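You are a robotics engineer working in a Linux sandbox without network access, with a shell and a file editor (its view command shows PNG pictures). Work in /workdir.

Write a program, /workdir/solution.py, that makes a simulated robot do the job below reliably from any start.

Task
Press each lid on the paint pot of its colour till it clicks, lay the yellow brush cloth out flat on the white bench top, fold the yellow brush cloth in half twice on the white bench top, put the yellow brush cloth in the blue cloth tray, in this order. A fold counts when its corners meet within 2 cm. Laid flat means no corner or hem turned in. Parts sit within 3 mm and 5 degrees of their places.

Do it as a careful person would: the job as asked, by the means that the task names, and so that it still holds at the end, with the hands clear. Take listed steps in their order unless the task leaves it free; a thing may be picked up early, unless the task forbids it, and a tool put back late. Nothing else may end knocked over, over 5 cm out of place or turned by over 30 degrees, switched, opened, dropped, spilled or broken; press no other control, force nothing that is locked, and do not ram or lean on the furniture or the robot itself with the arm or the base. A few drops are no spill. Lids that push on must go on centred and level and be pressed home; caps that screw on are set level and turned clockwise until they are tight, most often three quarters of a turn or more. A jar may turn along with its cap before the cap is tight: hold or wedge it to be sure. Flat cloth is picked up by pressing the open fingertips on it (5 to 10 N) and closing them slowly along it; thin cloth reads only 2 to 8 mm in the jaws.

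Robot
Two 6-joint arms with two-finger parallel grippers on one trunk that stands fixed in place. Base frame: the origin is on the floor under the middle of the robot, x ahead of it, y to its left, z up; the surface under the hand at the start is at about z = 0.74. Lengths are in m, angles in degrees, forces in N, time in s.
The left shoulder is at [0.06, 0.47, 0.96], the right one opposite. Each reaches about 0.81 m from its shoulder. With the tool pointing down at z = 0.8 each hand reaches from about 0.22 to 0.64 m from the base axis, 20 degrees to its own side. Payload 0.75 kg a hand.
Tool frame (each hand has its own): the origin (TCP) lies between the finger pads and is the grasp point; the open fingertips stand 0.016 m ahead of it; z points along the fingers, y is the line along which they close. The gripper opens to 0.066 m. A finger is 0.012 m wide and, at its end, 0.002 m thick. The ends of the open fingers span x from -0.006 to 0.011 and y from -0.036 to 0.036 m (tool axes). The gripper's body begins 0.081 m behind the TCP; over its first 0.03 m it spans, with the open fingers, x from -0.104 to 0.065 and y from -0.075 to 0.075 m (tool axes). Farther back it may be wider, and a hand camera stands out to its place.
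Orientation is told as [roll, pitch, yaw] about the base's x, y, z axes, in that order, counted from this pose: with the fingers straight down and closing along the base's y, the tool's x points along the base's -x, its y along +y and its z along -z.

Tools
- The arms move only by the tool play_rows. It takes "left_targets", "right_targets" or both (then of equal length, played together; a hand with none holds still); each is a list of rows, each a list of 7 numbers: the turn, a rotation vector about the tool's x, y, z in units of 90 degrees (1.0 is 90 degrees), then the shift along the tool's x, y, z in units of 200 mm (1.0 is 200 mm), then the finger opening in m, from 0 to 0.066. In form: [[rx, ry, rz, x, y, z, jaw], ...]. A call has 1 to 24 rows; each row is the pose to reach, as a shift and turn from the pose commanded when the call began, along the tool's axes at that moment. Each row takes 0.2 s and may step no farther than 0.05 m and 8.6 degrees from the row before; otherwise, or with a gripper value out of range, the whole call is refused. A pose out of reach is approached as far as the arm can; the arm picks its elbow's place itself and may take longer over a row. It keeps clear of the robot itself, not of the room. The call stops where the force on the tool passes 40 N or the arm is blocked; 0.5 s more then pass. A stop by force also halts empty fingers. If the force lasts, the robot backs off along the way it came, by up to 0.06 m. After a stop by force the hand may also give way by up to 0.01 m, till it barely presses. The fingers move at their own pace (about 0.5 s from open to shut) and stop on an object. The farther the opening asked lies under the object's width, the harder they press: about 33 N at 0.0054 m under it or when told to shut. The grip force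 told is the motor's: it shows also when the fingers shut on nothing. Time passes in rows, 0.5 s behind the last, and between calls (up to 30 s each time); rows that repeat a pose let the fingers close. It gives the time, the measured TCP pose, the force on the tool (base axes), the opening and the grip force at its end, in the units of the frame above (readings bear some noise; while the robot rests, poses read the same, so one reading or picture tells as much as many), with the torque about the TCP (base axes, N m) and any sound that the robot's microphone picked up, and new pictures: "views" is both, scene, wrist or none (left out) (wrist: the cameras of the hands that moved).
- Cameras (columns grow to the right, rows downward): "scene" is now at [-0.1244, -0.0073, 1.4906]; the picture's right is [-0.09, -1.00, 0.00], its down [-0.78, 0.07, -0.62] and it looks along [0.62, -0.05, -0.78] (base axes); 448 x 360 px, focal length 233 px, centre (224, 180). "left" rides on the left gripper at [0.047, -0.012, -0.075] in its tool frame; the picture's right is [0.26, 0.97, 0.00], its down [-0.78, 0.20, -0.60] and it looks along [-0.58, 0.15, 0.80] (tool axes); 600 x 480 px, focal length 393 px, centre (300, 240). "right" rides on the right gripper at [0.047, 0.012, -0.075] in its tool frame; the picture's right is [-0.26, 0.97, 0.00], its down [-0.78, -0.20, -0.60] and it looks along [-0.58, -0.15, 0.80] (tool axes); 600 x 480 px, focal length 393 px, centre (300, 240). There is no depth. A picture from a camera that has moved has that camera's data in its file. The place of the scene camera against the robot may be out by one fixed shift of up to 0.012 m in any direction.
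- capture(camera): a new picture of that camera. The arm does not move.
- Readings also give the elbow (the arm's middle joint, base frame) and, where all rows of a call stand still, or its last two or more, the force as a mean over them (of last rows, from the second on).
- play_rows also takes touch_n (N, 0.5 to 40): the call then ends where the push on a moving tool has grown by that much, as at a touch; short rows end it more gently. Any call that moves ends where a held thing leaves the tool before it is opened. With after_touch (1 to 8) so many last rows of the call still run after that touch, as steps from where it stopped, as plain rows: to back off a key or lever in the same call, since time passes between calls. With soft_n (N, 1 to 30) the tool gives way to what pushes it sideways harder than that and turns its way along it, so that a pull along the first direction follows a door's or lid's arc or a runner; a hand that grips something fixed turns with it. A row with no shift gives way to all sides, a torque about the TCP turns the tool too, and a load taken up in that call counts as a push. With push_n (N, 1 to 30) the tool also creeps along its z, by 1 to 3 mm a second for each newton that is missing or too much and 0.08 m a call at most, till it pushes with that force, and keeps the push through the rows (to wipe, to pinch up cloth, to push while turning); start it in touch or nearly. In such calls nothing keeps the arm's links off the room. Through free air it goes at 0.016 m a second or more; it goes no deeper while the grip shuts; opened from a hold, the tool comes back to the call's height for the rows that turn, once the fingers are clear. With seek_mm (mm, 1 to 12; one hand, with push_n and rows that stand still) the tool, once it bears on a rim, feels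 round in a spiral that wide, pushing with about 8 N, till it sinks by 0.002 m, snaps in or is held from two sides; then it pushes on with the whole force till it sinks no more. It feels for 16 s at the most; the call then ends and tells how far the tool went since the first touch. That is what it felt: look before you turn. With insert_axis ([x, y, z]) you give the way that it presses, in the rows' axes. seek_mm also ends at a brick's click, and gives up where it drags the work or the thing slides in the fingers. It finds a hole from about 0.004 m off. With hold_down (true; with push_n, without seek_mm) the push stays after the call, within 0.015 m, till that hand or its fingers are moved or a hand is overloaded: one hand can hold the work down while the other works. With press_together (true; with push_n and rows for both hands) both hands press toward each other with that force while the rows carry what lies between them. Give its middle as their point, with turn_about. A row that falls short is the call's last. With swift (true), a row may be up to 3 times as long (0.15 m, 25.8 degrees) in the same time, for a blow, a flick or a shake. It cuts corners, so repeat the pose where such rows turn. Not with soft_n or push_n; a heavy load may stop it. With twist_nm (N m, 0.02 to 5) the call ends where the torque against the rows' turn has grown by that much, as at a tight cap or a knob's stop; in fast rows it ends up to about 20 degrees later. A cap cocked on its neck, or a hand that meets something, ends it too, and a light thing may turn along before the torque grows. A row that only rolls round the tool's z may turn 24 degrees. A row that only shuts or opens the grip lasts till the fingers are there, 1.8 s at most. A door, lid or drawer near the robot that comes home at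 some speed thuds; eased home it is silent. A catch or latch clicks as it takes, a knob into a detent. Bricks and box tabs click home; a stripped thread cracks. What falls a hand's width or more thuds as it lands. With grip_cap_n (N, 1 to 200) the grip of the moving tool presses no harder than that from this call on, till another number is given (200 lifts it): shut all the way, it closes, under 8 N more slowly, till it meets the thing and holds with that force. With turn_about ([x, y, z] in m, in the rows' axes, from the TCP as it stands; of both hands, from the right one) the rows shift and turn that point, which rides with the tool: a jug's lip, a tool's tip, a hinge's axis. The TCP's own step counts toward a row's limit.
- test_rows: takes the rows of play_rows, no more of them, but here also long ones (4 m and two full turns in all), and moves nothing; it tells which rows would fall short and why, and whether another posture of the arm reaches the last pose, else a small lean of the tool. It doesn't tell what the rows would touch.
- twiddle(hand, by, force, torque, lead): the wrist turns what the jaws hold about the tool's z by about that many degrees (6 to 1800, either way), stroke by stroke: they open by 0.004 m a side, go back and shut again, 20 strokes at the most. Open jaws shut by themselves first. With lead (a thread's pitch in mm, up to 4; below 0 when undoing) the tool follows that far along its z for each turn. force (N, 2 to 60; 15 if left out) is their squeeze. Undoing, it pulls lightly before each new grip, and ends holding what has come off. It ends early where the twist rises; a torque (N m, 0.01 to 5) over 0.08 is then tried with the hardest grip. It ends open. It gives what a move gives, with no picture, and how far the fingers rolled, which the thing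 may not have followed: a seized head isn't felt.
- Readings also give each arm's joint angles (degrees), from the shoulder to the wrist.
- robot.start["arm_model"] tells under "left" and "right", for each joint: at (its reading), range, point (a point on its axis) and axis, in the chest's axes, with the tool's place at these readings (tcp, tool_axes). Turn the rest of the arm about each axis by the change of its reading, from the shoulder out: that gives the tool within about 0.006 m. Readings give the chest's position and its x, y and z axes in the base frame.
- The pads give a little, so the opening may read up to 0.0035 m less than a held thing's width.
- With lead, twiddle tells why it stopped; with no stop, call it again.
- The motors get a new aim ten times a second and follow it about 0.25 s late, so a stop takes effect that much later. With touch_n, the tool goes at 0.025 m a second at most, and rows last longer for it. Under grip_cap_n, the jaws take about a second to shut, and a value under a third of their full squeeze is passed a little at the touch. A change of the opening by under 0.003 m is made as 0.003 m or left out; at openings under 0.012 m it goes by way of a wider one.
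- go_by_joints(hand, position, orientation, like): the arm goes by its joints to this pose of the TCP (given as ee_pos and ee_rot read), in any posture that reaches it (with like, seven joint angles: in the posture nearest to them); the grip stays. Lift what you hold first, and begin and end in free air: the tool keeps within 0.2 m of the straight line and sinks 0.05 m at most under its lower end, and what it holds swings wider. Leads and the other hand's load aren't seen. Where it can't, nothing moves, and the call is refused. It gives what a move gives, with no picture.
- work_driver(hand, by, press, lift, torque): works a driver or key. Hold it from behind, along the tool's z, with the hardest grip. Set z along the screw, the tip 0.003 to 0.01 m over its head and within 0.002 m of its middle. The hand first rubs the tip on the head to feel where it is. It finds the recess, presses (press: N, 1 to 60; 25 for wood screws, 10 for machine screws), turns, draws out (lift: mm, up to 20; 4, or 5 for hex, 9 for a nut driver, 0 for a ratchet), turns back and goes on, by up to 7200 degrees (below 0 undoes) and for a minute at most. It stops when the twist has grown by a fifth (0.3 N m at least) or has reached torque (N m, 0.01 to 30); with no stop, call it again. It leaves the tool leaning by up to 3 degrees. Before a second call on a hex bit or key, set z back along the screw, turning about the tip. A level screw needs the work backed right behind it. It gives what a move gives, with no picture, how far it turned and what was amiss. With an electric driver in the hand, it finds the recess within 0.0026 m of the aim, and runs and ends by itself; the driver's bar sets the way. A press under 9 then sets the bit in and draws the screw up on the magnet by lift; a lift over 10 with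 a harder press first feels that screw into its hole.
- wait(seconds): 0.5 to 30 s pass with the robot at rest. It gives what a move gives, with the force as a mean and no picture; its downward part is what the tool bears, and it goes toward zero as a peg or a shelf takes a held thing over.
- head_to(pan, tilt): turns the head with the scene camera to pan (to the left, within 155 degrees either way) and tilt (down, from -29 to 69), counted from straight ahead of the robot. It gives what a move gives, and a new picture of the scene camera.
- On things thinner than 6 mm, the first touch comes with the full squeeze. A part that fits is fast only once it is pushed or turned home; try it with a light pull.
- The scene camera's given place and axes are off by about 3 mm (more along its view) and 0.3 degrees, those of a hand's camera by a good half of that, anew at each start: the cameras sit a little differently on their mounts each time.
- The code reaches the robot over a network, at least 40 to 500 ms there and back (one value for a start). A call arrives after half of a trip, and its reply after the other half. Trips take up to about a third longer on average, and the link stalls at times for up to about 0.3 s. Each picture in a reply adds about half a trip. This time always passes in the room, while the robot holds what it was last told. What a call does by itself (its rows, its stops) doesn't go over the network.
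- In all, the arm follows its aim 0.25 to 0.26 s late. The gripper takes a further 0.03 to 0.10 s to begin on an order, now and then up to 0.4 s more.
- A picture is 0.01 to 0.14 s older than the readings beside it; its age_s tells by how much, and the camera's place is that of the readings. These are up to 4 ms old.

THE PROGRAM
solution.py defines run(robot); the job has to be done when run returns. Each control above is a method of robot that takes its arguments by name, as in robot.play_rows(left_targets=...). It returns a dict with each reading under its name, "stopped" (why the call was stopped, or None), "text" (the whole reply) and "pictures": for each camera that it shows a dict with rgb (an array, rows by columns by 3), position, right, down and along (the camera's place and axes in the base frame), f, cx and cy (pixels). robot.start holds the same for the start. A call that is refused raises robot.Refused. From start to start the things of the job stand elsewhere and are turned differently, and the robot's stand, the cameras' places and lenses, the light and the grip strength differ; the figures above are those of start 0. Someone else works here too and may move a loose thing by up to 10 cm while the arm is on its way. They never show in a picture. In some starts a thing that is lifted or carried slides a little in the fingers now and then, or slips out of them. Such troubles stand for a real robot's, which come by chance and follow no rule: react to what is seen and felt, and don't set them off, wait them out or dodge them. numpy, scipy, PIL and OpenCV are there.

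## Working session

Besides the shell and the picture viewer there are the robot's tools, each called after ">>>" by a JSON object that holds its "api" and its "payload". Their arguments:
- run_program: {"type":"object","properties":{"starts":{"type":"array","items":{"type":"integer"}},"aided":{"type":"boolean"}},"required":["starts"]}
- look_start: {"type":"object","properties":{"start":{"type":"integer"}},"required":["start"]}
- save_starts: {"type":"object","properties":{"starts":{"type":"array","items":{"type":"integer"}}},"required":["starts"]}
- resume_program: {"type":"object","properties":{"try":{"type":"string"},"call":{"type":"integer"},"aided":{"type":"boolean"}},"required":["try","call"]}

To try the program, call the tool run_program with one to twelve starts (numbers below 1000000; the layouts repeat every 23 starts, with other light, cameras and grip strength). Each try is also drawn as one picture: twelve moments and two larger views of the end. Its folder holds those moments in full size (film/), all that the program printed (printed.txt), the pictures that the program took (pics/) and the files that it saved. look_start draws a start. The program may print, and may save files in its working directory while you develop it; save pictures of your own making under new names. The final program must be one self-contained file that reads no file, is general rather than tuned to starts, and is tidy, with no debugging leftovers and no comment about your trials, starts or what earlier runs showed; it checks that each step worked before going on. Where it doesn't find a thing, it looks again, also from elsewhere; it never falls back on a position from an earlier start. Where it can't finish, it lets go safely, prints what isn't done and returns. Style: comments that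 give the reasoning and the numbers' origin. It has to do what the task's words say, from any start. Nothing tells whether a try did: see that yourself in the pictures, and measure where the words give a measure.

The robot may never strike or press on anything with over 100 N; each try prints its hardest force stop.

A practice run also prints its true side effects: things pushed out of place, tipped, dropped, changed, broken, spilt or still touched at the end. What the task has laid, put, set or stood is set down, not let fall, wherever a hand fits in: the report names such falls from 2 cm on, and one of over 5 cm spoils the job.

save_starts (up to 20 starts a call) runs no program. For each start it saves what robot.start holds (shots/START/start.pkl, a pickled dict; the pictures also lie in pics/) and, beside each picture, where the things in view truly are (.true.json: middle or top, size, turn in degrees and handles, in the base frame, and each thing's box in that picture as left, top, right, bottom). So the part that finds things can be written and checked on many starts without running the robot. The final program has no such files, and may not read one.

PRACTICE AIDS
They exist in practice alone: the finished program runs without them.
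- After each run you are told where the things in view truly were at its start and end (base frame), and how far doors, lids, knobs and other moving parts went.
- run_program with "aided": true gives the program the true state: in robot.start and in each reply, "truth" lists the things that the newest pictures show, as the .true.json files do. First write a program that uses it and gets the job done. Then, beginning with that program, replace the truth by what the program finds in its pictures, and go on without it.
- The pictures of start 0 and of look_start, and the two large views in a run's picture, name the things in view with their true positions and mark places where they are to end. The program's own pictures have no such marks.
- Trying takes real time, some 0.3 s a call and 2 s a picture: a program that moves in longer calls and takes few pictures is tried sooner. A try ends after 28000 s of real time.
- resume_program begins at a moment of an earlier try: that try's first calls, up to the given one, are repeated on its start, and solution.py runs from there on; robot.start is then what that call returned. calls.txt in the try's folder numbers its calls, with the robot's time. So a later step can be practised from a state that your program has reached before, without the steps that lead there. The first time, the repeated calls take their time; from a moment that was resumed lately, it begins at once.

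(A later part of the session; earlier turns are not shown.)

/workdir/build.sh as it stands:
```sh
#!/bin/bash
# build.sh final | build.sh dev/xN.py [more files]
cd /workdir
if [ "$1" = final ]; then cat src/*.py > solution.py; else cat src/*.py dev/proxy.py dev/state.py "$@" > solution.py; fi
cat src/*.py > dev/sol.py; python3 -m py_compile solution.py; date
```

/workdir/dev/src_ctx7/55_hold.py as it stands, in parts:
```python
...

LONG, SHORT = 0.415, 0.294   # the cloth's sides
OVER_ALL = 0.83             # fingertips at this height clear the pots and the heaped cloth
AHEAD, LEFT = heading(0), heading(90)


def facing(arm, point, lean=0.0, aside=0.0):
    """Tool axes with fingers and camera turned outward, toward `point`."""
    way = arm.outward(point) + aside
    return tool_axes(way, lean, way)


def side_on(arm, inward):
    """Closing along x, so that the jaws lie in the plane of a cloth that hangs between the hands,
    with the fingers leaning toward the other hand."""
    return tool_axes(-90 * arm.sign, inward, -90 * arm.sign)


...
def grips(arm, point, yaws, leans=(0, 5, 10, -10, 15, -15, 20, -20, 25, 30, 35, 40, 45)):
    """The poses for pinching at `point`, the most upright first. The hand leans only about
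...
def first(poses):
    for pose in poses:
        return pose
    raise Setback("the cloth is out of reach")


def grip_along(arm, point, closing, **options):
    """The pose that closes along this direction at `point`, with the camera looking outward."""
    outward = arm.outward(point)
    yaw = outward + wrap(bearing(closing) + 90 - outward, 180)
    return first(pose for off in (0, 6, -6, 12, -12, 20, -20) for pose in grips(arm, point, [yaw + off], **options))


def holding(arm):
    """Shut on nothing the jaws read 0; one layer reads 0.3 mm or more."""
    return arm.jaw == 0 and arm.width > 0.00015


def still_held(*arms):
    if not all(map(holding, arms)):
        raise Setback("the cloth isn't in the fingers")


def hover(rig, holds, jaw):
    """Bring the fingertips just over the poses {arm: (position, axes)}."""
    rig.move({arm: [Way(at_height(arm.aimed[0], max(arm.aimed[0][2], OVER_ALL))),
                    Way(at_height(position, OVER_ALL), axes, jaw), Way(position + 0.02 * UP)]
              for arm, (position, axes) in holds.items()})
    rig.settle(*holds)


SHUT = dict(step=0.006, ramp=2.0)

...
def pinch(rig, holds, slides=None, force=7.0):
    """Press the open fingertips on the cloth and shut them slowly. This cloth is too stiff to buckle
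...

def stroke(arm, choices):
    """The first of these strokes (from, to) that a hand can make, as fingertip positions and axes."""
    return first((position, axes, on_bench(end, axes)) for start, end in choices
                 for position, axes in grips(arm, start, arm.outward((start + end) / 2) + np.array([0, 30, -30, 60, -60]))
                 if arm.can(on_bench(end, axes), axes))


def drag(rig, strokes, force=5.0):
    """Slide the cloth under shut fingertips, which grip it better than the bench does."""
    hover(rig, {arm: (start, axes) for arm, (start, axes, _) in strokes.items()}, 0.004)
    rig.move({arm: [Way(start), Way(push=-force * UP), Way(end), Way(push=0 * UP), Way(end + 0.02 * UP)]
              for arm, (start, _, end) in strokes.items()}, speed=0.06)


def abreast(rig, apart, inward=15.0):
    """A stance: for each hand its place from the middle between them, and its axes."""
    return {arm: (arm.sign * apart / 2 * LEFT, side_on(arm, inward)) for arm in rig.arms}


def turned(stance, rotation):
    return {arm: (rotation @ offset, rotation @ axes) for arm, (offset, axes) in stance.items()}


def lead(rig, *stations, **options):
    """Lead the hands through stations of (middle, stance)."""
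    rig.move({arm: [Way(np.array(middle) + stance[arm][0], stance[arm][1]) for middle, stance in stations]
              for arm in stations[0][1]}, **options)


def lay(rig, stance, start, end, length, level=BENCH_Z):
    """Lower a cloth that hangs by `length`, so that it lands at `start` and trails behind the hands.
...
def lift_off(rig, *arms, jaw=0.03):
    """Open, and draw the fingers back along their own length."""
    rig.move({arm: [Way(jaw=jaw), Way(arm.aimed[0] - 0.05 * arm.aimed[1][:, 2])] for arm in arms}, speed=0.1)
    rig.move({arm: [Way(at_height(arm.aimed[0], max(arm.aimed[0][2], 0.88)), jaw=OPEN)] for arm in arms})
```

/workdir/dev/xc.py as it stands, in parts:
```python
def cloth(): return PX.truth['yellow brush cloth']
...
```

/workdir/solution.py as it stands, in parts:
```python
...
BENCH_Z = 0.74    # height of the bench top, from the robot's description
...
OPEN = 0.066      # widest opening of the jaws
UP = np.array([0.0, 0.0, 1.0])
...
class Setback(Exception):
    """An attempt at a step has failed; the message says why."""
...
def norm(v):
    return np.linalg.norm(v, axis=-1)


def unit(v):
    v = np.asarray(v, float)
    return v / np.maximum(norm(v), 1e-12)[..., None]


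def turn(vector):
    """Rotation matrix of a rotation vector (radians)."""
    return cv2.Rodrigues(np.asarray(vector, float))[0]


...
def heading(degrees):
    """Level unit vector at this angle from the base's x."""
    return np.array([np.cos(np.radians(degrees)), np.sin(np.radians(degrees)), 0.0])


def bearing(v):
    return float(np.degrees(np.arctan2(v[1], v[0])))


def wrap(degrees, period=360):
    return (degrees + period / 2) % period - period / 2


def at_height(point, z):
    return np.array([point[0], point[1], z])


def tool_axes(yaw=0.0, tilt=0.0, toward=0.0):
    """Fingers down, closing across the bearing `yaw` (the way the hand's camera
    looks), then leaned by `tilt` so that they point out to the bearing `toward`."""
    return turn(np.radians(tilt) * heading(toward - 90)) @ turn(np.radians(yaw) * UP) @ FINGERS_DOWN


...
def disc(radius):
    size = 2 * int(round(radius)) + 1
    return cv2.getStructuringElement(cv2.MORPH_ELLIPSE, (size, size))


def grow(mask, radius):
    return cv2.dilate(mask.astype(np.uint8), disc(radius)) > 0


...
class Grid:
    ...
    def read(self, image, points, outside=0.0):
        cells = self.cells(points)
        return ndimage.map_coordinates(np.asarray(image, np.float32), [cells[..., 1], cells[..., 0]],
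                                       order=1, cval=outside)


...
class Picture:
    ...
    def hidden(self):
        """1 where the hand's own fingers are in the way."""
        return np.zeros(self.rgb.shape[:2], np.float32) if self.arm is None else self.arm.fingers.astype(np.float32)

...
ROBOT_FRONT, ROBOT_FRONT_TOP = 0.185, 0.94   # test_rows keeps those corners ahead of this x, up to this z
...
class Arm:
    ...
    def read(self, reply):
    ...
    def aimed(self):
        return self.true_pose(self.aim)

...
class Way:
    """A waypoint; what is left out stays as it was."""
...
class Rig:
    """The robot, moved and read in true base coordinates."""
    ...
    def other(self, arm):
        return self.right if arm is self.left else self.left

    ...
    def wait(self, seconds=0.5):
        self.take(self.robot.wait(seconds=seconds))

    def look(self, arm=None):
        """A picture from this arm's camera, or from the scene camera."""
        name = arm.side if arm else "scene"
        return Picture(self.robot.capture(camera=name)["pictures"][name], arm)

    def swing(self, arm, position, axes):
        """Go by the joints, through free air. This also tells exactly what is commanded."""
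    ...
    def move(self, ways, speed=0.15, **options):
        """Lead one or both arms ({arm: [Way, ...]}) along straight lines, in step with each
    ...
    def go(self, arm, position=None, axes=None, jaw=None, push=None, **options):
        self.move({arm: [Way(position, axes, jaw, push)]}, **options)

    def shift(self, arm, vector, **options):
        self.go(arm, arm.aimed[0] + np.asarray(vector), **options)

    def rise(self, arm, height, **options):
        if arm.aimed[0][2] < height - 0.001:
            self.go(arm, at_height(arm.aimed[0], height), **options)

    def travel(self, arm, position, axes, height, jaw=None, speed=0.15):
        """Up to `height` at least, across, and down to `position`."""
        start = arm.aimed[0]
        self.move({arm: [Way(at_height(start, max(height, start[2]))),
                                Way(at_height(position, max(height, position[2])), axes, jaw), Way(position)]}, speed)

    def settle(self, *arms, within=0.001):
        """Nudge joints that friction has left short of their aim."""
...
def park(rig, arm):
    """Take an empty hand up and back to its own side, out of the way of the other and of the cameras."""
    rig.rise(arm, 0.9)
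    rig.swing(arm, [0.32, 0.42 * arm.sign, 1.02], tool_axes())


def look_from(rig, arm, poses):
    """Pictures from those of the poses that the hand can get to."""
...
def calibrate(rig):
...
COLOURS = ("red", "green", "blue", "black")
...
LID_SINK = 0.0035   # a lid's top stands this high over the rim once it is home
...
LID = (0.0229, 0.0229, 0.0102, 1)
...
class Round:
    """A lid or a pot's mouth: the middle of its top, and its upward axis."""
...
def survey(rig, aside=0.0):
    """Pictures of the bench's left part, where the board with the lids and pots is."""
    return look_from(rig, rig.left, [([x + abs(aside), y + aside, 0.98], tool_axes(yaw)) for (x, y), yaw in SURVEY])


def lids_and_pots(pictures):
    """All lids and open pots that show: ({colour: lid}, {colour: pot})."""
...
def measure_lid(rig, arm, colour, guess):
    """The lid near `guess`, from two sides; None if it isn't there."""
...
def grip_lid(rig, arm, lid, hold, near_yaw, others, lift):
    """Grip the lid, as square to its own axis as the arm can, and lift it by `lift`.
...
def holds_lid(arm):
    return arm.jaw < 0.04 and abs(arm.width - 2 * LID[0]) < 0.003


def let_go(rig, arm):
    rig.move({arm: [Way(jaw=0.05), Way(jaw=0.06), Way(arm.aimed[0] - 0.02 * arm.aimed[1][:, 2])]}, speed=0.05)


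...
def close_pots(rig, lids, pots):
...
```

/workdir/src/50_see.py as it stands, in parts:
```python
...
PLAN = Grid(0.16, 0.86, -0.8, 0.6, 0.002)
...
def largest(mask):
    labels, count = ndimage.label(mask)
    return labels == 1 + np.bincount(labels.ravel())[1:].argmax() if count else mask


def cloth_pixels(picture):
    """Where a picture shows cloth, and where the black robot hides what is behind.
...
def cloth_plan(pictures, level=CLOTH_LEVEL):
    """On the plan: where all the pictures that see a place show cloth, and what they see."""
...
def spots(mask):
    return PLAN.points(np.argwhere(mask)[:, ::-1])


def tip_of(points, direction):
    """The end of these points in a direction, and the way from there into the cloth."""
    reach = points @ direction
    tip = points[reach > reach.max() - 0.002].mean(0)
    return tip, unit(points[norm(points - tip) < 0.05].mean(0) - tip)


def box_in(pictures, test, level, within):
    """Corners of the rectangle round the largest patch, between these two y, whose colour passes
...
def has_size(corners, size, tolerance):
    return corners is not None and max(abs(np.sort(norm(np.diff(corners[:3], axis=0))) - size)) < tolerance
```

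View /workdir/dev/a.png

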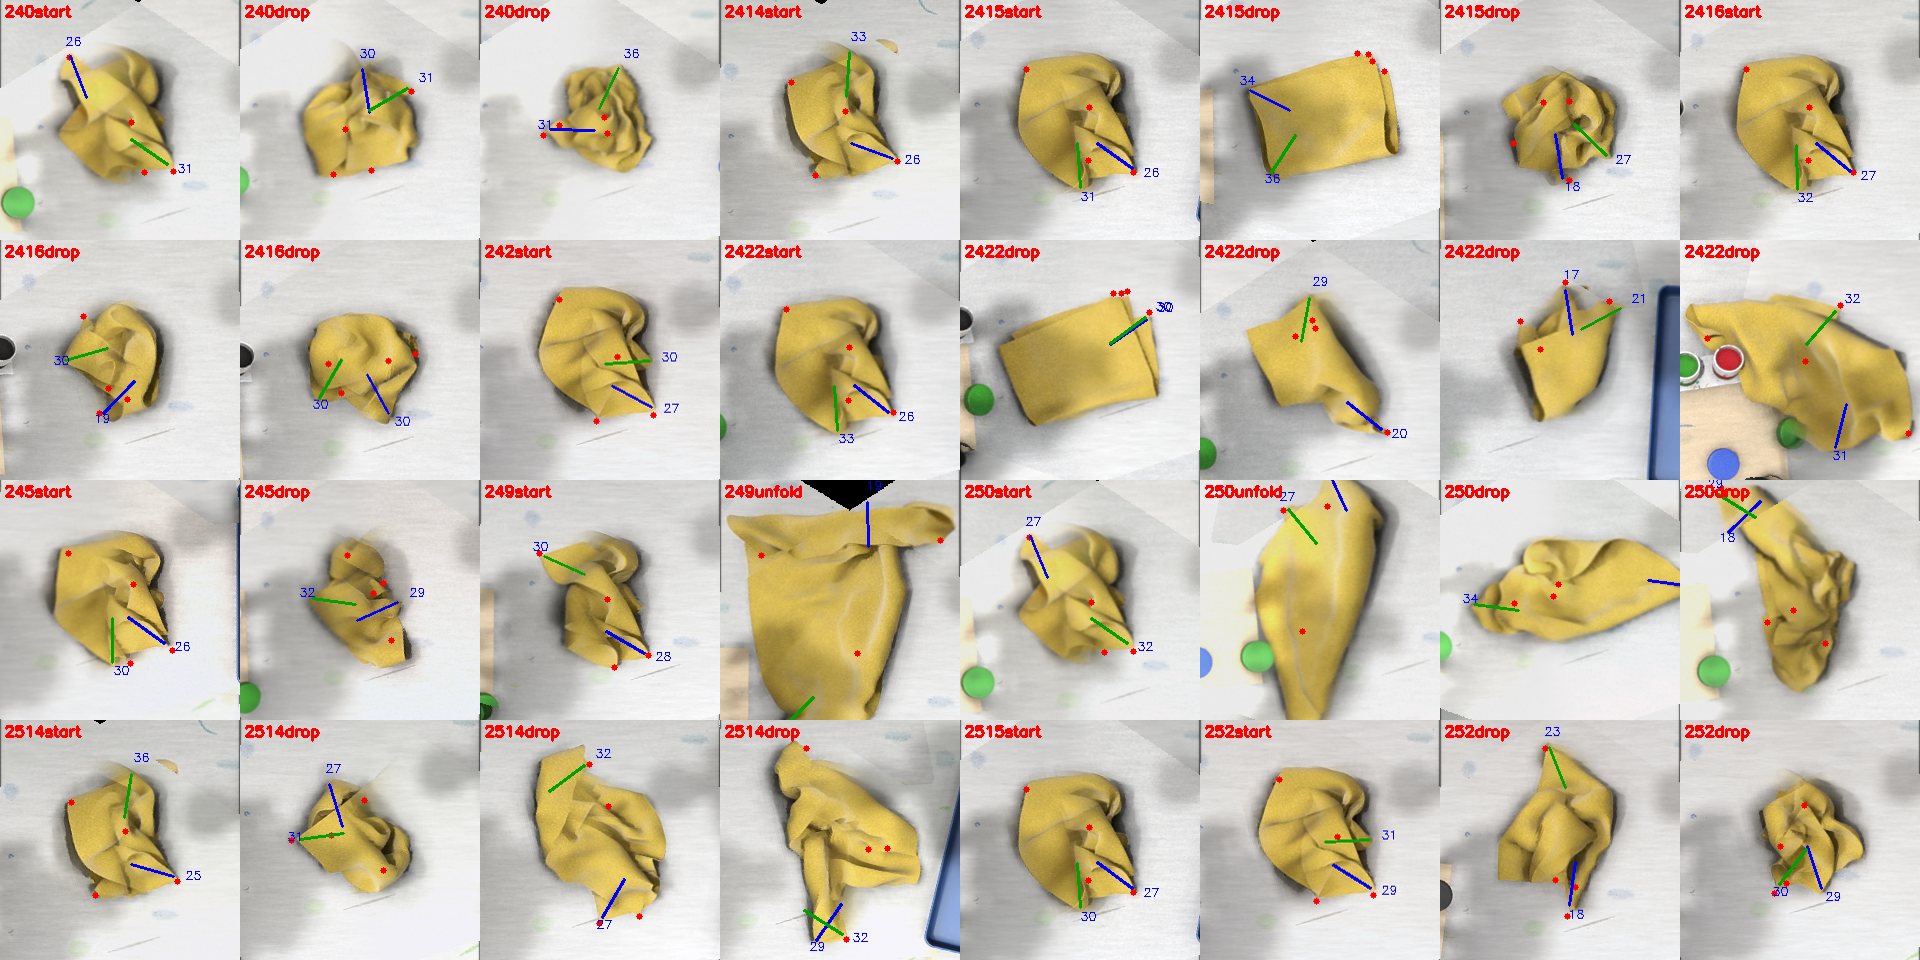

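```bash
cd /workdir; cat > src/52_outline.py <<'E'


LONG, SHORT = 0.415, 0.294   # the cloth's sides, measured in pictures of it lying flat
AHEAD, LEFT = heading(0), heading(90)


class Corner:
    """A corner of the outline, from lines fitted to the two edges that meet in it."""

    def __init__(self, outline, outward):
        self.point = tip_of(outline.points, outward)[0] + 0.002 * outward
        self.clean = False
        away = outline.border - self.point
        near = (norm(away) > 0.012) & (norm(away) < 0.06)
        normals, offsets, rough = [], [], 0.0
        for side in (1, -1):
            points = outline.border[near & (side * np.cross(outward, away)[:, 2] > 0), :2]
            if len(points) < 8:
                return
            normal = np.linalg.svd(points - points.mean(0))[2][1]
            normals.append(normal * np.sign(normal @ outward[:2]))
            offsets.append((points @ normals[-1]).mean() + PLAN.step / 2)
            rough = max(rough, (points @ normal).std())
        meeting = at_height(np.linalg.lstsq(normals, offsets, rcond=0.1)[0], BENCH_Z)
        # A flat corner is square within 10 degrees, its edges are straight within 2 mm, and they meet
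        # within 9 mm of its tip; one that is turned in misses one of these by far.
        square = abs(normals[0] @ normals[1]) < np.sin(np.radians(16))
        self.clean = square and rough < 0.0028 and norm(meeting - self.point) < 0.012
        if self.clean:
            self.point = (self.point + meeting) / 2


class Outline:
    """The cloth as it lies, from above."""

    def __init__(self, mask):
        self.mask = ndimage.binary_fill_holes(largest(mask))
        self.points = spots(self.mask)
        if len(self.points) < 500:
            raise Setback("the cloth isn't seen")
        self.depth = ndimage.distance_transform_edt(self.mask)[self.mask] * PLAN.step   # of each point
        self.border = self.points[self.depth < 1.2 * PLAN.step]
        self.share = len(self.points) * PLAN.step ** 2 / (LONG * SHORT)   # of the cloth's whole area
        box = cv2.boxPoints(cv2.minAreaRect(self.points[:, :2].astype(np.float32)))
        self.yaw = wrap(bearing(box[1] - box[0]), 90)
        self.ahead, self.across = heading(self.yaw), heading(self.yaw + 90)
        self.size = np.array([np.ptp(self.points @ way) for way in (self.ahead, self.across)]) + PLAN.step
        # Keys are (end, side): near -1 or far 1, right -1 or left 1.
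        self.corners = {(end, side): Corner(self, unit(end * self.ahead + side * self.across))
                        for end in (-1, 1) for side in (1, -1)}

    def corner(self, end, side):
        return self.corners[end, side].point

    def widest(self):
        return self.points[self.depth.argmax()]

    def tips(self):
        """Its pointed places, sharpest first, each with the way into the cloth. Round a free
        corner a quarter of a circle is cloth, round the end of a fold a third or more."""
        circle = disc(0.024 / PLAN.step).astype(np.float32)
        share = np.where(self.mask, cv2.filter2D(self.mask.astype(np.float32), -1, circle / circle.sum()), 1)
        sharp = (share == ndimage.minimum_filter(share, 25)) & (share < 0.36)
        return [(tip, way_in(self.points, tip)) for tip in spots(sharp)[share[sharp].argsort()]]

    def chord(self, through, along, width=0.02):
        """The two ends of the cloth on a line, averaged over a band this wide."""
        offsets = self.points - through
        aside, ends = offsets @ np.cross(UP, along), []
        for line in np.arange(-width / 2, width / 2, 0.004) + 0.002:
            reach = offsets[abs(aside - line) < 0.002] @ along
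            if len(reach):
                ends.append([reach.min(), reach.max()])
        if not ends:
            raise Setback("the cloth is out of shape")
        return through + np.outer(np.mean(ends, axis=0), along)

    def clean_end(self, end):
        """Whether the near or far end is a whole short side with both its corners."""
        length = norm(self.corner(end, 1) - self.corner(end, -1))
        return self.corners[end, 1].clean and self.corners[end, -1].clean and abs(length - SHORT) < 0.022

    def is_flat(self):
        """A hem that is turned in by a finger's width already costs 4 % of the area."""
        whole = all(norm(self.corner(1, side) - self.corner(-1, side)) > LONG - 0.014 for side in (1, -1))
        return whole and self.clean_end(1) and self.clean_end(-1) and self.share > 0.97
E
python3 - <<'E'
def sub(f,a,b):
    s=open(f).read(); assert s.count(a)==1,(f,a,s.count(a)); open(f,'w').write(s.replace(a,b))
f='/workdir/src/50_see.py'
sub(f,'''def tip_of(points, direction):
    """The end of these points in a direction, and the way from there into the cloth."""
    reach = points @ direction
    tip = points[reach > reach.max() - 0.002].mean(0)
    return tip, unit(points[norm(points - tip) < 0.05].mean(0) - tip)
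''','''def way_in(points, tip):
    return unit(points[norm(points - tip) < 0.05].mean(0) - tip)


def tip_of(points, direction):
    """The end of these points in a direction, and the way from there into the cloth."""
    reach = points @ direction
    tip = points[(reach > reach.max() - 0.002) & (norm(points - points[reach.argmax()]) < 0.02)].mean(0)
    return tip, way_in(points, tip)
''')
f='/workdir/src/55_hold.py'
sub(f,'''LONG, SHORT = 0.415, 0.294   # the cloth's sides
OVER_ALL = 0.83             # fingertips at this height clear the pots and the heaped cloth
AHEAD, LEFT = heading(0), heading(90)
''','''OVER_ALL = 0.83   # fingertips at this height clear the pots and the heaped cloth
''')
s=open(f).read(); i=s.index('SHUT = dict'); j=s.index('def stroke(')
s=s[:i]+'''def pinch(rig, holds, force=7.0, opening=OPEN, slide=np.zeros(3)):
    """Press the open fingertips on the cloth and shut them slowly, pressing 2 N harder as the cloth
    gathers. It is too stiff to buckle over less than about 5 cm, so the jaws open wide. The hand
    may slide meanwhile, so that one finger stands still."""
    hover(rig, holds, opening)
    rig.move({arm: [Way(position), Way(push=-force * UP)] for arm, (position, _) in holds.items()}, speed=0.04)
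    shares = np.linspace(0, 1, int(round(opening / 0.006)) + 1)[1:]
    rig.move({arm: [Way(position + share * slide, jaw=opening * (1 - share), push=-(force + 2 * share) * UP)
                    for share in shares] for arm, (position, _) in holds.items()})
    rig.move({arm: [Way(push=0 * UP), Way(position + slide + 0.015 * UP)]
              for arm, (position, _) in holds.items()}, speed=0.05)


'''+s[j:]
s=s.replace('''    rig.settle(*holds)
''','''    rig.settle(*holds, within=0.0015)
''')
s=s.replace('''def holding(arm):
    """Shut on nothing the jaws read 0; one layer reads 0.3 mm or more."""
    return arm.jaw == 0 and arm.width > 0.00015
''','''def holding(arm, least=0.00015):
    """Shut on nothing the jaws read 0, on a mere edge some tenths of a mm, on a layer 1 to 2 mm."""
    return arm.jaw == 0 and arm.width > least
''')
s+='''

def put_down(rig, lane):
    """Lay whatever the hands hold in the lane, and take them away."""
    holders = [arm for arm in rig.arms if holding(arm)]
    for arm in sorted(rig.arms, key=holding):
        try:
            if len(holders) == 2:
                stance = abreast(rig, 0.2, 20)
                lead(rig, ([0.4, lane, 1.05], stance), ([0.48, lane, 0.8], stance))
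            elif arm in holders:
                # Its tail lands first and stays clear of the heap, to be picked up by again.
                rig.rise(arm, 1.0)
                rig.swing(arm, [0.36, lane, 1.25], facing(arm, [0.36, lane]))
                rig.go(arm, [0.52, lane, 0.8], facing(arm, [0.52, lane], 10))
        except Setback:
            pass
        holders = [] if len(holders) == 2 else holders
        try:
            rig.move({hand: [Way(jaw=OPEN)] for hand in rig.arms if hand is arm or hand not in holders})
            park(rig, arm)
        except Setback:
            pass


def look_at_cloth(rig, lane):
    """Each hand's fingers hide a part that the other sees; the scene camera fills in the rest."""
    rig.move({arm: [Way(at_height(arm.aimed[0], max(arm.aimed[0][2], 0.9)), jaw=OPEN)] for arm in rig.arms})
    for arm in sorted(rig.arms, key=lambda arm: -arm.sign * (arm.aimed[0][1] - lane)):
        rig.swing(arm, [0.38, lane + arm.sign * 0.3, 1.04], side_on(arm, -10))
    rig.wait()
    mask, seen = cloth_plan([rig.look(arm) for arm in rig.arms])
    return Outline(mask | (cloth_plan([rig.look()])[0] & ~seen))
'''
open(f,'w').write(s)
E
cat > src/57_room.py <<'E'


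# ---------------------------------------------------------------- room on the bench
# The cloth is spread in a lane between the board and the tray that is hardly wider than itself.
# What stands in that lane is slid aside, and put back at the end.

PITCH, STRIP_END = 0.06, 0.03   # from pot to pot, and from an end pot's middle to the strip's end
BOARD_LEVEL, BOARD_LENGTH = 0.749, 0.26
TRAY_FLOOR, TRAY_RIM, TRAY_SIZE = 0.744, 0.764, np.array([0.23, 0.29])
LANE_WIDTH = SHORT + 0.04


def uncover_pots(rig):
    """Find lids and pots, after dragging the heaped cloth off the strip if it lies on it.
    Returns them, and the pictures."""
    for drags_left in (3, 2, 1, 0):
        outline = look_at_cloth(rig, -0.05)
        park(rig, rig.right)
        pictures = survey(rig)
        lids, pots = lids_and_pots(pictures)
        # A pot that doesn't show may be under the cloth, next to one that does.
        reach = 0.028 + PITCH * (len(pots) < len(COLOURS))
        if not drags_left or all(norm((outline.points - pot.top)[:, :2]).min() > reach for pot in pots.values()):
            return lids, pots, pictures
        park(rig, rig.left)
        drag(rig, {rig.right: stroke(rig.right, [(outline.widest(), outline.widest() - 0.07 * LEFT)])})


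def board_edge(rig, pictures):
    """The y of the board's right edge; if no board shows from anywhere, none is in the way."""
    for aside in (-0.06, 0.04, None):
        board = box_in(pictures, is_wood, BOARD_LEVEL, (-0.1, 0.55))
        if aside is None or board is not None and abs(np.ptp(board[:, 1]) - BOARD_LENGTH) < 0.04:
            return np.inf if board is None else board[:, 1].min()
        pictures = pictures + survey(rig, aside)
        park(rig, rig.left)


class Tray:
    """The tray, as the right hand sees it from the front and from the left."""

    def __init__(self, rig):
        arm, self.pictures = rig.right, []
        for hand in rig.arms:
            park(rig, hand)
        corners = box_in([rig.look()], is_blue, TRAY_RIM, (-0.8, 0.0))
        for yaws in ((0, -90), (-45, 45), (60, -20)):
            middle = at_height(arm.aimed[0] + 0.12 * AHEAD if corners is None else corners.mean(0), 1.04)
            # The camera looks past the fingers at what lies 0.2 m ahead of them.
            self.pictures += look_from(rig, arm, [(middle - 0.19 * heading(yaw), tool_axes(yaw, -10, yaw)) for yaw in yaws])
            corners = box_in(self.pictures, is_blue, TRAY_RIM, (-0.8, 0.0))
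            if has_size(corners, TRAY_SIZE, 0.03):
                break
        else:
            raise Setback("the tray isn't seen")
        self.middle, self.left_end = corners.mean(0), corners[:, 1].max()
        short = min(np.diff(corners[:3], axis=0), key=norm)
        self.rightward = unit(short) * -np.sign(short[1])   # along its short sides

    def inside(self, points):
        """How far points lie inside the rim; below 0 outside."""
        offsets = (points - self.middle) @ np.array([self.rightward, np.cross(UP, self.rightward)]).T
        return (TRAY_SIZE / 2 - abs(offsets)).min(-1)

    def push(self, rig, distance):
        """Slide it to the right, or back, by its right wall; two spread fingertips keep it from turning."""
        arm, way = rig.right, np.sign(distance) * self.rightward
        wall = at_height(self.middle + TRAY_SIZE[0] / 2 * self.rightward, TRAY_FLOOR + 0.008)
        rig.travel(arm, wall - 0.03 * way, tool_axes(bearing(-self.rightward)), OVER_ALL, OPEN)
        end = wall + (abs(distance) - 0.01) * way   # the fingers' and the wall's thickness
        rig.move({arm: [Way(end), Way(end - 0.01 * way), Way(at_height(end - 0.01 * way, OVER_ALL))]}, speed=0.04)


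class Room:
    """The lane, and what has been moved to make it."""

    def __init__(self, pots, board):
        self.pots, self.board = pots, board
        self.strip_shift = np.zeros(3)
        self.tray = self.tray_home = None

    @property
    def strip_end(self):
        return min(pot.top[1] for pot in self.pots.values()) - STRIP_END

    @property
    def left(self):
        return min(self.board, self.strip_end)

    @property
    def lane(self):
        """The y of its middle: as near to the robot's own as leaves 3 cm beside the cloth."""
        right = -np.inf if self.tray is None else self.tray.left_end
        return max((self.left + right) / 2, min(self.left - SHORT / 2 - 0.03, -0.03))

    def is_clear(self, points):
        """Whether fingertips at these points stay off the strip and the tray's rim."""
        off_pots = all(norm((points - pot.top)[:, :2]).min() > 0.045 for pot in self.pots.values())
        return off_pots and abs(self.tray.inside(points)).min() > 0.015

    def slide_strip(self, rig, shift):
        """Lead it by a lid near its middle; lifting by 1 mm spares the board the arm's weight."""
        arm = rig.left
        colour, pot = sorted(self.pots.items(), key=lambda item: item[1].top[1])[-2]
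        park(rig, rig.right)
        for _ in range(3):
            lid = measure_lid(rig, arm, colour, Round(LID, pot.top + LID_SINK * pot.axis, pot.axis))
            if lid and grip_lid(rig, arm, lid, np.eye(3), -90, self.pots.values(), 0.001) is not None:
                break
        else:
            raise Setback("the strip of pots couldn't be moved")
        start = arm.position
        rig.shift(arm, shift, speed=0.05)
        moved = at_height(arm.position - start, 0) * holds_lid(arm)
        let_go(rig, arm)
        park(rig, arm)
        self.strip_shift += moved
        for pot in self.pots.values():
            pot.top = pot.top + moved

    def clear(self, rig):
        if self.board - 0.2 < self.strip_end < self.board - 0.02:
            # Along itself till it ends with the board, and 1 cm in from the board's far edge.
            self.slide_strip(rig, (self.board + 0.005 - self.strip_end) * LEFT - 0.01 * AHEAD)
        for pushes_left in (2, 1, 0):
            self.tray = Tray(rig)
            self.tray_home = self.tray.middle if self.tray_home is None else self.tray_home
            lack = LANE_WIDTH - (self.left - self.tray.left_end)
            if lack < 0.012 or not pushes_left:
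                return
            self.tray.push(rig, lack)

    def restore(self, rig):
        """Slide back what has come 3 cm or more off its place."""
        if norm(self.strip_shift) > 0.03:   # 1 cm short, for it may have been about to tip off the board
            self.slide_strip(rig, 0.01 * unit(self.strip_shift) - self.strip_shift)
        for _ in range(2):
            off = 0.0 if self.tray is None else (self.tray.middle - self.tray_home) @ self.tray.rightward
            if off > 0.03:
                self.tray.push(rig, 0.005 - off)
                self.tray = Tray(rig)
E
cat > src/60_unfold.py <<'E'


# ---------------------------------------------------------------- from a heap to the corners of a short side

TAIL_LEVEL = 0.89                      # a level hand at this height clears the pots
HANG = np.array([0.45, -0.03, 1.37])   # both hands reach under this, and the cloth hangs free
DIAGONAL = 0.41                        # opposite corners hang 0.43 m or more apart, neighbours 0.39 at most


def corner_grips(arm, tip, inward):
    """The poses that close along a corner's diagonal, the outer finger on its very tip."""
    point = tip + (OPEN / 2 + 0.004) * inward
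    outward = arm.outward(point)
    yaw = outward + wrap(bearing(inward) + 90 - outward, 180)
    return grips(arm, point, yaw + np.array([0, 15, -15, 30, -30]))


def pick_up(rig, outline, room, attempt):
    """Pinch the heap at one of its sharpest tips, which mostly are corners of the cloth, or else well
    inside it; each attempt tries another place first. Returns the arm that holds it."""
    inner = outline.points[np.argsort(-outline.depth)[:2000:200]]
    places = outline.tips()[:2] + [(point - OPEN / 2 * way, way) for point in inner for way in (AHEAD, LEFT)]
    for tip, inward in places[attempt % 3:]:
        for arm in rig.arms if tip[1] > 0.03 else rig.arms[::-1]:
            pose = next(corner_grips(arm, tip, inward), None)
            if pose and room.is_clear(pose[0] + np.outer(np.linspace(-0.035, 0.035, 5), pose[1][:, 1])):
                park(rig, rig.other(arm))
                pinch(rig, {arm: pose})
                still_held(arm)
                return arm
    raise Setback("the cloth is out of reach")


def lowest_ray(picture):
    """The ray to the lowest point of the hanging cloth, or None if that is hidden."""
    pixels = np.argwhere(largest(cloth_pixels(picture)[0]))[:, ::-1]
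    if len(pixels) < 300:
        return None
    rays = unit(picture.rays(pixels))
    lowest = rays[:, 2] < rays[:, 2].min() + 0.004
    u, v = pixels[lowest].mean(0).round().astype(int)
    if grow(np.pad(picture.hidden(), 1, constant_values=1), 5)[v + 1, u + 1]:
        return None
    return unit(rays[lowest].mean(0))


def tail_view(arm, tail, aside):
    """The pose from which the camera, under the fingers, is level with `tail`."""
    aside *= -arm.sign
    return tail - 0.19 * heading(arm.outward(tail) + aside), facing(arm, tail, 68, aside)


def sight_tail(rig, arm):
    """The line from this hand's camera to the cloth's lowest point, if that shows."""
    picture = rig.look(arm)
    ray = lowest_ray(picture)
    return [] if ray is None else [(picture.position, ray)]


def meeting_point(lines, top):
    """Where the lines of sight meet; if they don't tell, straight under `top`."""
    if not lines:
        raise Setback("the hanging cloth isn't seen")
    across = [np.eye(3) - np.outer(ray, ray) for _, ray in lines] + [0.002 * np.diag([1, 1, 0])]
    through = [origin for origin, _ in lines] + [top]
    return np.linalg.solve(sum(across), sum(a @ p for a, p in zip(across, through)))


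def hang(rig, arm, height, twist=0.0):
    position = at_height(HANG, height)
    rig.go(arm, position, facing(arm, position, 0, twist), speed=0.2)
    still_held(arm)


def take_tail(rig, holder, deeper, twist):
    """With the other hand, grip the lowest point of the cloth that hangs from `holder`.
    Returns how far that is from the holder's fingertips."""
    arm = rig.other(holder)
    lines = sight_tail(rig, arm)
    while not lines and holder.position[2] > 1.15:   # a short tail hangs above the picture
        hang(rig, holder, holder.position[2] - 0.13)
        lines = sight_tail(rig, arm)
    tail = meeting_point(lines, holder.position)
    hang(rig, holder, min(HANG[2], holder.position[2] + TAIL_LEVEL - tail[2]), twist)
    tail[2] = TAIL_LEVEL
    lines = []
    for aside in (28, 0):
        rig.go(arm, *tail_view(arm, tail, aside))
        lines += sight_tail(rig, arm)
    tail = meeting_point(lines, holder.position)
    length = norm(tail - holder.position)
    if tail[2] < TAIL_LEVEL - 0.04:
        raise Setback("the cloth hangs too low")
    # Fingers that come from the side push the cloth away, so it is lowered in between them.
    way = heading(arm.outward(tail))
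    under = tail - 0.022 * UP + 0.028 * way
    rig.move({arm: [Way(under - 0.12 * way, facing(arm, tail, 80), OPEN), Way(under)]})
    rig.shift(holder, -(0.044 + deeper) * UP, speed=0.1)
    rig.go(arm, jaw=0.0)
    return length


def side_by_side(rig, holder, length, lane):
    """Bring up the hand that has just taken the tail, with slack in the cloth."""
    arm, half = rig.other(holder), np.clip(0.35 * length, 0.045, 0.105)
    places = {hand: np.array([HANG[0], lane + hand.sign * half, 1.03]) for hand in rig.arms}
    rig.move({arm: [Way(places[arm])], holder: [Way(places[holder] + half * UP, facing(holder, places[holder]))]}, 0.2)
    return places


def hand_over(rig, holder, length, lane):
    """Leave the cloth to the hand that has taken its tail."""
    arm = rig.other(holder)
    places = side_by_side(rig, holder, length, lane)
    if length > 0.27:
        # Cloth that falls on the pots snags there, so it is let go of high up, if it is
        # long enough for the other hand to turn its fingers down first.
        rig.swing(arm, places[arm] + 0.12 * UP, facing(arm, places[arm], 20))
        rig.move({hand: [Way(places[hand] + 0.3 * UP, facing(hand, places[hand]))] for hand in rig.arms}, 0.2)
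    still_held(arm)
    rig.go(holder, jaw=OPEN)
    rig.go(holder, [0.36, 0.3 * holder.sign, 1.2], tool_axes(), speed=0.2)
    if length <= 0.27:
        rig.swing(arm, places[arm] + 0.15 * UP, facing(arm, places[arm], 20))
    hang(rig, arm, HANG[2])
    park(rig, holder)


def hold_diagonal(rig, holder, lane):
    """From a hold anywhere on the cloth to two opposite corners: the lowest point of a hanging
    cloth is a corner, and the lowest under a corner is the opposite one. Returns their distance."""
    rig.rise(holder, 1.0)
    hang(rig, holder, HANG[2])
    misses, enough = 0, DIAGONAL + 0.03   # the first hold may be on an edge, which hangs almost as long
    for _ in range(10):
        arm = rig.other(holder)
        view = tail_view(arm, at_height(HANG, TAIL_LEVEL + 0.025), 0)
        if misses:
            rig.go(arm, *view, OPEN)
        else:   # the wrist has to bend the other way, which it can only by its joints
            rig.swing(arm, *view)
            rig.wait()
        # A tip that has escaped the fingers once is offered to them turned, and deeper.
        length = take_tail(rig, holder, 0.008 * min(misses, 3), holder.sign * (0, 55, -45, 25)[misses % 4])
        if not holding(arm, 0.0006):
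            misses += 1
            rig.move({arm: [Way(jaw=OPEN), Way(arm.aimed[0] - 0.1 * heading(arm.outward(HANG)))]})
            rig.shift(holder, 0.05 * UP)
        elif length > enough:
            places = side_by_side(rig, holder, length, lane)
            rig.swing(arm, places[arm] + 0.12 * UP, facing(arm, places[arm], 20))
            still_held(*rig.arms)
            return length
        else:
            hand_over(rig, holder, length, lane)
            holder, misses, enough = arm, 0, DIAGONAL
    raise Setback("no two opposite corners were found")


def shake(rig, middle, apart, give):
    slack, taut = (middle, abreast(rig, apart - give, 25)), (middle, abreast(rig, apart, 25))
    lead(rig, taut)
    lead(rig, slack, taut, slack, taut, speed=0.7, swift=True)
    still_held(*rig.arms)


def lay_flaps(rig, length, lane):
    """The other two corners hang from the stretched diagonal as flaps. Trail them onto the bench.
    Returns the tip of the left one, which shares a short side with the left hand, and the way into it."""
    taut = abreast(rig, length)
    for _ in range(3):
        shake(rig, [0.4, lane, 1.06], length + 0.005, 0.2)
        lead(rig, ([0.28, lane, 1.01], taut), ([0.52, lane, 0.84], taut))
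        still_held(*rig.arms)
        points = spots(largest(cloth_plan([rig.look()])[0]))
        tip, inward = tip_of(np.vstack([points[points[:, 1] > lane + 0.03], AHEAD]), -AHEAD)
        # By the cloth's proportions it lies 0.085 m left of the middle and trails by 0.1 m or more.
        if tip[0] < 0.45 and abs(tip[1] - lane - 0.085) < 0.05:
            return tip, inward
    raise Setback("the cloth's free corners don't hang down")


def hold_short_side(rig, length, lane):
    """From the diagonal to the two ends of a short side."""
    tip, inward = lay_flaps(rig, length, lane)
    arm = rig.right
    # The corner that is let go of goes away from the flap, so as not to fall on it.
    rig.shift(arm, 0.06 * AHEAD + 0.06 * LEFT - 0.02 * UP)
    lift_off(rig, arm, jaw=OPEN)
    rig.go(rig.left, axes=side_on(rig.left, 35))
    for _ in range(3):
        position, axes = first(corner_grips(arm, tip, inward))
        rig.travel(arm, position - 0.15 * axes[:, 2] + 0.05 * axes[:, 0], axes, OVER_ALL, OPEN)
        points = spots(cloth_plan([rig.look(arm)])[0])
        points = points[norm(points - tip) < 0.08]
        if len(points) < 100:
            raise Setback("a corner isn't where it was")
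        tip, inward = tip_of(points, -inward)
        pinch(rig, {arm: first(corner_grips(arm, tip, inward))})
        if holding(arm, 0.0006):
            break
    still_held(*rig.arms)
E
cat > src/70_flat.py <<'E'


# ---------------------------------------------------------------- laying the cloth flat

BENCH_EDGE = 0.21   # x of the bench's front edge
NEAR_EDGE = 0.24    # where the cloth's near edge is laid


def lay_out(rig, lane, apart):
    """Lift the held short side till the cloth hangs free, shake down what lies over it,
    lay the cloth from far to near, and let go of it at the bench's edge."""
    lead(rig, ([0.4, lane, 0.98], abreast(rig, apart - 0.04, 20)), speed=0.2)
    shake(rig, [0.4, lane, 1.2], apart, 0.11)
    stance = abreast(rig, apart)
    lay(rig, stance, [0.675, lane], [0.27, lane], LONG - 0.05)
    lead(rig, ([0.225, lane, BENCH_Z + 0.02], turned(stance, turn(np.radians(28) * LEFT))), speed=0.08)
    lift_off(rig, *rig.arms, jaw=OPEN)


def take_near_end(rig, outline):
    """Pinch the hem at both near corners, the outer finger just on the cloth. Returns the hands' distance."""
    along = unit(outline.corner(-1, 1) - outline.corner(-1, -1))
    inward = np.cross(along, UP)
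    points = {arm: outline.corner(-1, arm.sign) + (OPEN / 2 + 0.003) * inward - arm.sign * 0.014 * along
              for arm in rig.arms}
    deeper = max(0.0, ROBOT_FRONT + 0.078 - min(point[0] for point in points.values()))
    pinch(rig, {arm: grip_along(arm, points[arm] + deeper * inward, inward) for arm in rig.arms})
    still_held(*rig.arms)
    return norm(rig.left.aimed[0] - rig.right.aimed[0])


def across_at(outline, x):
    """For each side, points of the cloth at this x, from its edge to its middle."""
    ys = outline.points[(abs(outline.points[:, 0] - x) < PLAN.step) & (outline.depth > 0.02), 1]
    if not len(ys):
        raise Setback("the cloth doesn't reach the bench's edge")
    return {1: np.linspace([x, ys.max(), 0], [x, ys.mean() + 0.06, 0], 4),
            -1: np.linspace([x, ys.min(), 0], [x, ys.mean() - 0.06, 0], 4)}


def hang_over_edge(rig, outline):
    """Slide the near end over the bench's edge, where it hangs out straight. Two thirds of the
    cloth's length stay on top and hold it there. Returns how far it was moved."""
    far = min(outline.corner(1, side)[0] for side in (1, -1))
    total = max(far - (BENCH_EDGE + 2 / 3 * LONG), 0.0)
    count, moved = int(np.ceil(total / 0.1)), 0.0
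    for _ in range(count):   # a longer piece would ruck up ahead of the fingers
        step = total / count
        points = across_at(outline, BENCH_EDGE + 0.02 + step + moved)
        drag(rig, {arm: stroke(arm, [(point - moved * AHEAD, point - (moved + step) * AHEAD) for point in points[arm.sign]])
                   for arm in rig.arms})
        moved += step
    return moved


def draw_back(rig, outline, lane, moved):
    """Draw the cloth by its far corners to its place in the lane."""
    tips = {side: outline.corner(1, side) - moved * AHEAD for side in (1, -1)}
    along = unit(tips[1] - tips[-1])
    half = min(norm(tips[1] - tips[-1]), SHORT) / 2 + 0.003
    drag(rig, {arm: stroke(arm, [(tips[arm.sign] + back * np.cross(UP, along) - arm.sign * 0.025 * along,
                                  np.array([NEAR_EDGE + LONG - back, lane + arm.sign * (half - 0.025), 0]))
                                 for back in (0.03, 0.045, 0.06, 0.08, 0.1)]) for arm in rig.arms})


def spread(rig, room, attempt):
    """One go at laying the cloth flat from however it lies. Returns its outline.

    Laid down by a short side, the trailing end comes out straight and the held end rumpled;
    that one is then straightened over the bench's edge. If only the near end is good, the
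    cloth is taken by it and laid again."""
    lane = room.lane
    outline = look_at_cloth(rig, lane)
    for lays in range(3):
        if outline.is_flat():
            return outline
        if outline.clean_end(-1) and outline.share > 0.6:
            lay_out(rig, lane, take_near_end(rig, outline))
        elif lays == 0:
            hold_short_side(rig, hold_diagonal(rig, pick_up(rig, outline, room, attempt), lane), lane)
            lay_out(rig, lane, SHORT - 0.06)   # the corners are held 3 cm in from their tips
        else:
            break
        outline = look_at_cloth(rig, lane)
        for least in (0.5, 0.7):
            if outline.share > least:
                draw_back(rig, outline, lane, hang_over_edge(rig, outline))
                outline = look_at_cloth(rig, lane)
            if outline.clean_end(-1):
                break
    if not outline.is_flat():
        raise Setback("the cloth doesn't lie flat")
    return outline
E
cat > src/80_fold.py <<'E'


# ---------------------------------------------------------------- folding, and into the tray
# A pinched corner stays rumpled, and an edge that trails comes out straight. So the hands pinch the
# cloth on the line of the fold, lift it till the halves hang side by side, and drag them down flat.

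FOLD_EDGE = 0.305   # the hands, leaning away from the robot, can let go of a fold at this x
FOLD_FORCE = 16.0   # pressed this hard, both fingertips draw in as much cloth, and all its layers


def check_fold(outline, size):
    """Halves that miss each other show as a packet that is too long, or not a full rectangle."""
    if max(abs(outline.size - size)) > 0.025 or outline.share * LONG * SHORT < 0.85 * outline.size.prod():
        raise Setback("a fold hasn't come out even")
    return outline


def fold_across(rig, outline, lane):
    """The first fold, which halves the long sides. Returns the new outline."""
    middle = outline.points.mean(0)
    sides = outline.chord(middle, outline.across, 0.1)
    # On each side, midway between the cloth's ends as they lie there.
    points = {arm: outline.chord(side - arm.sign * 0.035 * outline.across, outline.ahead, 0.04).mean(0)
              + arm.sign * 0.017 * outline.across for arm, side in zip(rig.arms, sides[::-1])}
    line = points[rig.left] - points[rig.right]
    holds = {arm: grip_along(arm, points[arm], np.cross(line, UP)) for arm in rig.arms}
    pinch(rig, holds, FOLD_FORCE)
    still_held(*rig.arms)
    rig.move({arm: [Way(position + (LONG / 2 + 0.02) * UP)] for arm, (position, _) in holds.items()}, speed=0.1)
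    # The half that lands in front is drawn under the other one only after about 9 cm of dragging.
    stance = abreast(rig, norm(line), 5)
    lay(rig, stance, [FOLD_EDGE + LONG / 2 + 0.09, lane], [FOLD_EDGE, lane], LONG / 2 - 0.02)
    # The fingers tip over before they open, so that the fold lies down too.
    lead(rig, ([FOLD_EDGE, lane, BENCH_Z + 0.012], turned(stance, turn(np.radians(15) * -LEFT))), speed=0.06)
    still_held(*rig.arms)
    lift_off(rig, *rig.arms)
    return check_fold(look_at_cloth(rig, lane), [LONG / 2 + 0.005, SHORT + 0.005])


def towing(way, lean):
    """Axes for drawing a fold along `way`: closing along it, the fingers leaning back to the cloth."""
    return tool_axes(bearing(way) + 90, lean, bearing(-way))


# The second fold's way down: share of the run, height of the fingertips, lean of the fingers.
SECOND_FOLD = [(0, 0.135, 45), (0.09, 0.088, 45), (0.5, 0.075, 45), (0.77, 0.05, 38), (0.93, 0.025, 30), (1, 0.012, 28)]


def fold_along(rig, outline, room):
    """The second fold. Its line is too short for two hands, so one takes it in the middle and lays
    it down toward the tray, with the lane's whole width as its run. Returns the new outline."""
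    arm = rig.right
    middle = outline.points.mean(0)
    point = outline.chord(middle + 0.03 * outline.ahead, outline.across, 0.1).mean(0) - 0.03 * outline.ahead
    park(rig, rig.left)
    position, axes = grip_along(arm, point, outline.across)
    pinch(rig, {arm: (position, axes)}, FOLD_FORCE)
    still_held(arm)
    way, start = -LEFT, np.array([point[0], room.left - 0.045, BENCH_Z])
    run = min(start[1] - room.tray.left_end - 0.075, 0.26)
    # Its corners hang 0.16 m under the fingers.
    rig.move({arm: [Way(position + 0.18 * UP), Way(start + 0.18 * UP, towing(way, 45))]}, speed=0.1)
    rig.move({arm: [Way(start + share * run * way + height * UP, towing(way, lean))
                    for share, height, lean in SECOND_FOLD]}, speed=0.08)
    still_held(arm)
    lift_off(rig, arm)
    return check_fold(look_at_cloth(rig, room.lane), [LONG / 2 + 0.005, SHORT / 2 + 0.012])


def put_in_tray(rig, outline, room):
    """Take the packet by its last fold and tow it over the rim. All layers are held there and trail
    behind, so they stay as they lie."""
    arm, tray = rig.right, Tray(rig)
    room.tray = tray
    way = -outline.across
    fold = outline.chord(outline.points.mean(0), way, 0.04)[1]
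    # One fingertip comes down 15 mm outside the fold and shoves it up against the other, which stands still.
    position, _ = grip_along(arm, fold - 0.01 * way, way)
    pinch(rig, {arm: (position + 0.003 * UP, towing(way, 6))}, opening=0.05, slide=-0.025 * way)
    still_held(arm)
    # A smooth curve that ends along the tray's short sides, with the packet in its middle.
    start, end = at_height(arm.aimed[0], 0), at_height(tray.middle + 0.05 * tray.rightward, 0)
    span = norm(end - start)
    points = [start, start + 0.3 * span * way, end - 0.45 * span * tray.rightward, end]
    ways = []
    for t in np.linspace(0, 1, 11)[1:]:
        place = np.array([(1 - t) ** 3, 3 * t * (1 - t) ** 2, 3 * t * t * (1 - t), t ** 3]) @ points
        course = np.array([(1 - t) ** 2, 2 * t * (1 - t), t * t]) @ np.diff(points, axis=0)
        height = np.interp(norm(end - place), [0, 0.06], [TRAY_FLOOR + 0.014, TRAY_RIM + 0.035])
        ways.append(Way(at_height(place, height), towing(course, 30)))
    rig.move({arm: ways}, speed=0.06)
    still_held(arm)
    lift_off(rig, arm)
    room.tray = Tray(rig)
    packet = Outline(cloth_plan(room.tray.pictures, TRAY_FLOOR + 0.006)[0])
    if room.tray.inside(packet.border).min() < 0 or abs(packet.share / outline.share - 1) > 0.2:
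        raise Setback("the cloth doesn't lie folded in the tray")
E
cat > src/90_run.py <<'E'


# ---------------------------------------------------------------- the job

STEPS = ("lids pressed on the pots", "cloth laid flat", "cloth folded twice", "cloth put in the tray")
TIME_LIMIT = 3000   # s; one go at the cloth takes about 400


def do_cloth(rig, room, done):
    """Whatever goes wrong with the cloth, the remedy is to spread it out afresh."""
    for attempt in itertools.count():
        del done[1:]
        try:
            if attempt % 3 == 0:
                room.clear(rig)
            outline = spread(rig, room, attempt)
            done.append(STEPS[1])
            outline = fold_along(rig, fold_across(rig, outline, room.lane), room)
            done.append(STEPS[2])
            put_in_tray(rig, outline, room)
            return done.append(STEPS[3])
        except Setback:
            if rig.reply["t"] > TIME_LIMIT or attempt == 20:
                raise
            put_down(rig, room.lane)


def run(robot):
    rig, room, done = Rig(robot), None, []
    try:
        calibrate(rig)
        lids, pots, pictures = uncover_pots(rig)
        close_pots(rig, lids, pots)
        done.append(STEPS[0])
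        room = Room(pots, board_edge(rig, pictures))
        do_cloth(rig, room, done)
    except (Setback, robot.Refused) as trouble:
        print(f"Not done: {', '.join(STEPS[len(done):])} ({trouble}).")
    put_down(rig, room.lane if room else 0.0)
    if room:
        try:
            room.restore(rig)
        except (Setback, robot.Refused) as trouble:
            print(f"Not done: strip and tray slid back to their places ({trouble}).")
        put_down(rig, room.lane)
E
./build.sh final; wc -l solution.py; python3 -m pyflakes solution.py 2>&1 | head
```

```text
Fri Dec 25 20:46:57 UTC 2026
1987 solution.py
python3.13: No module named pyflakes
```

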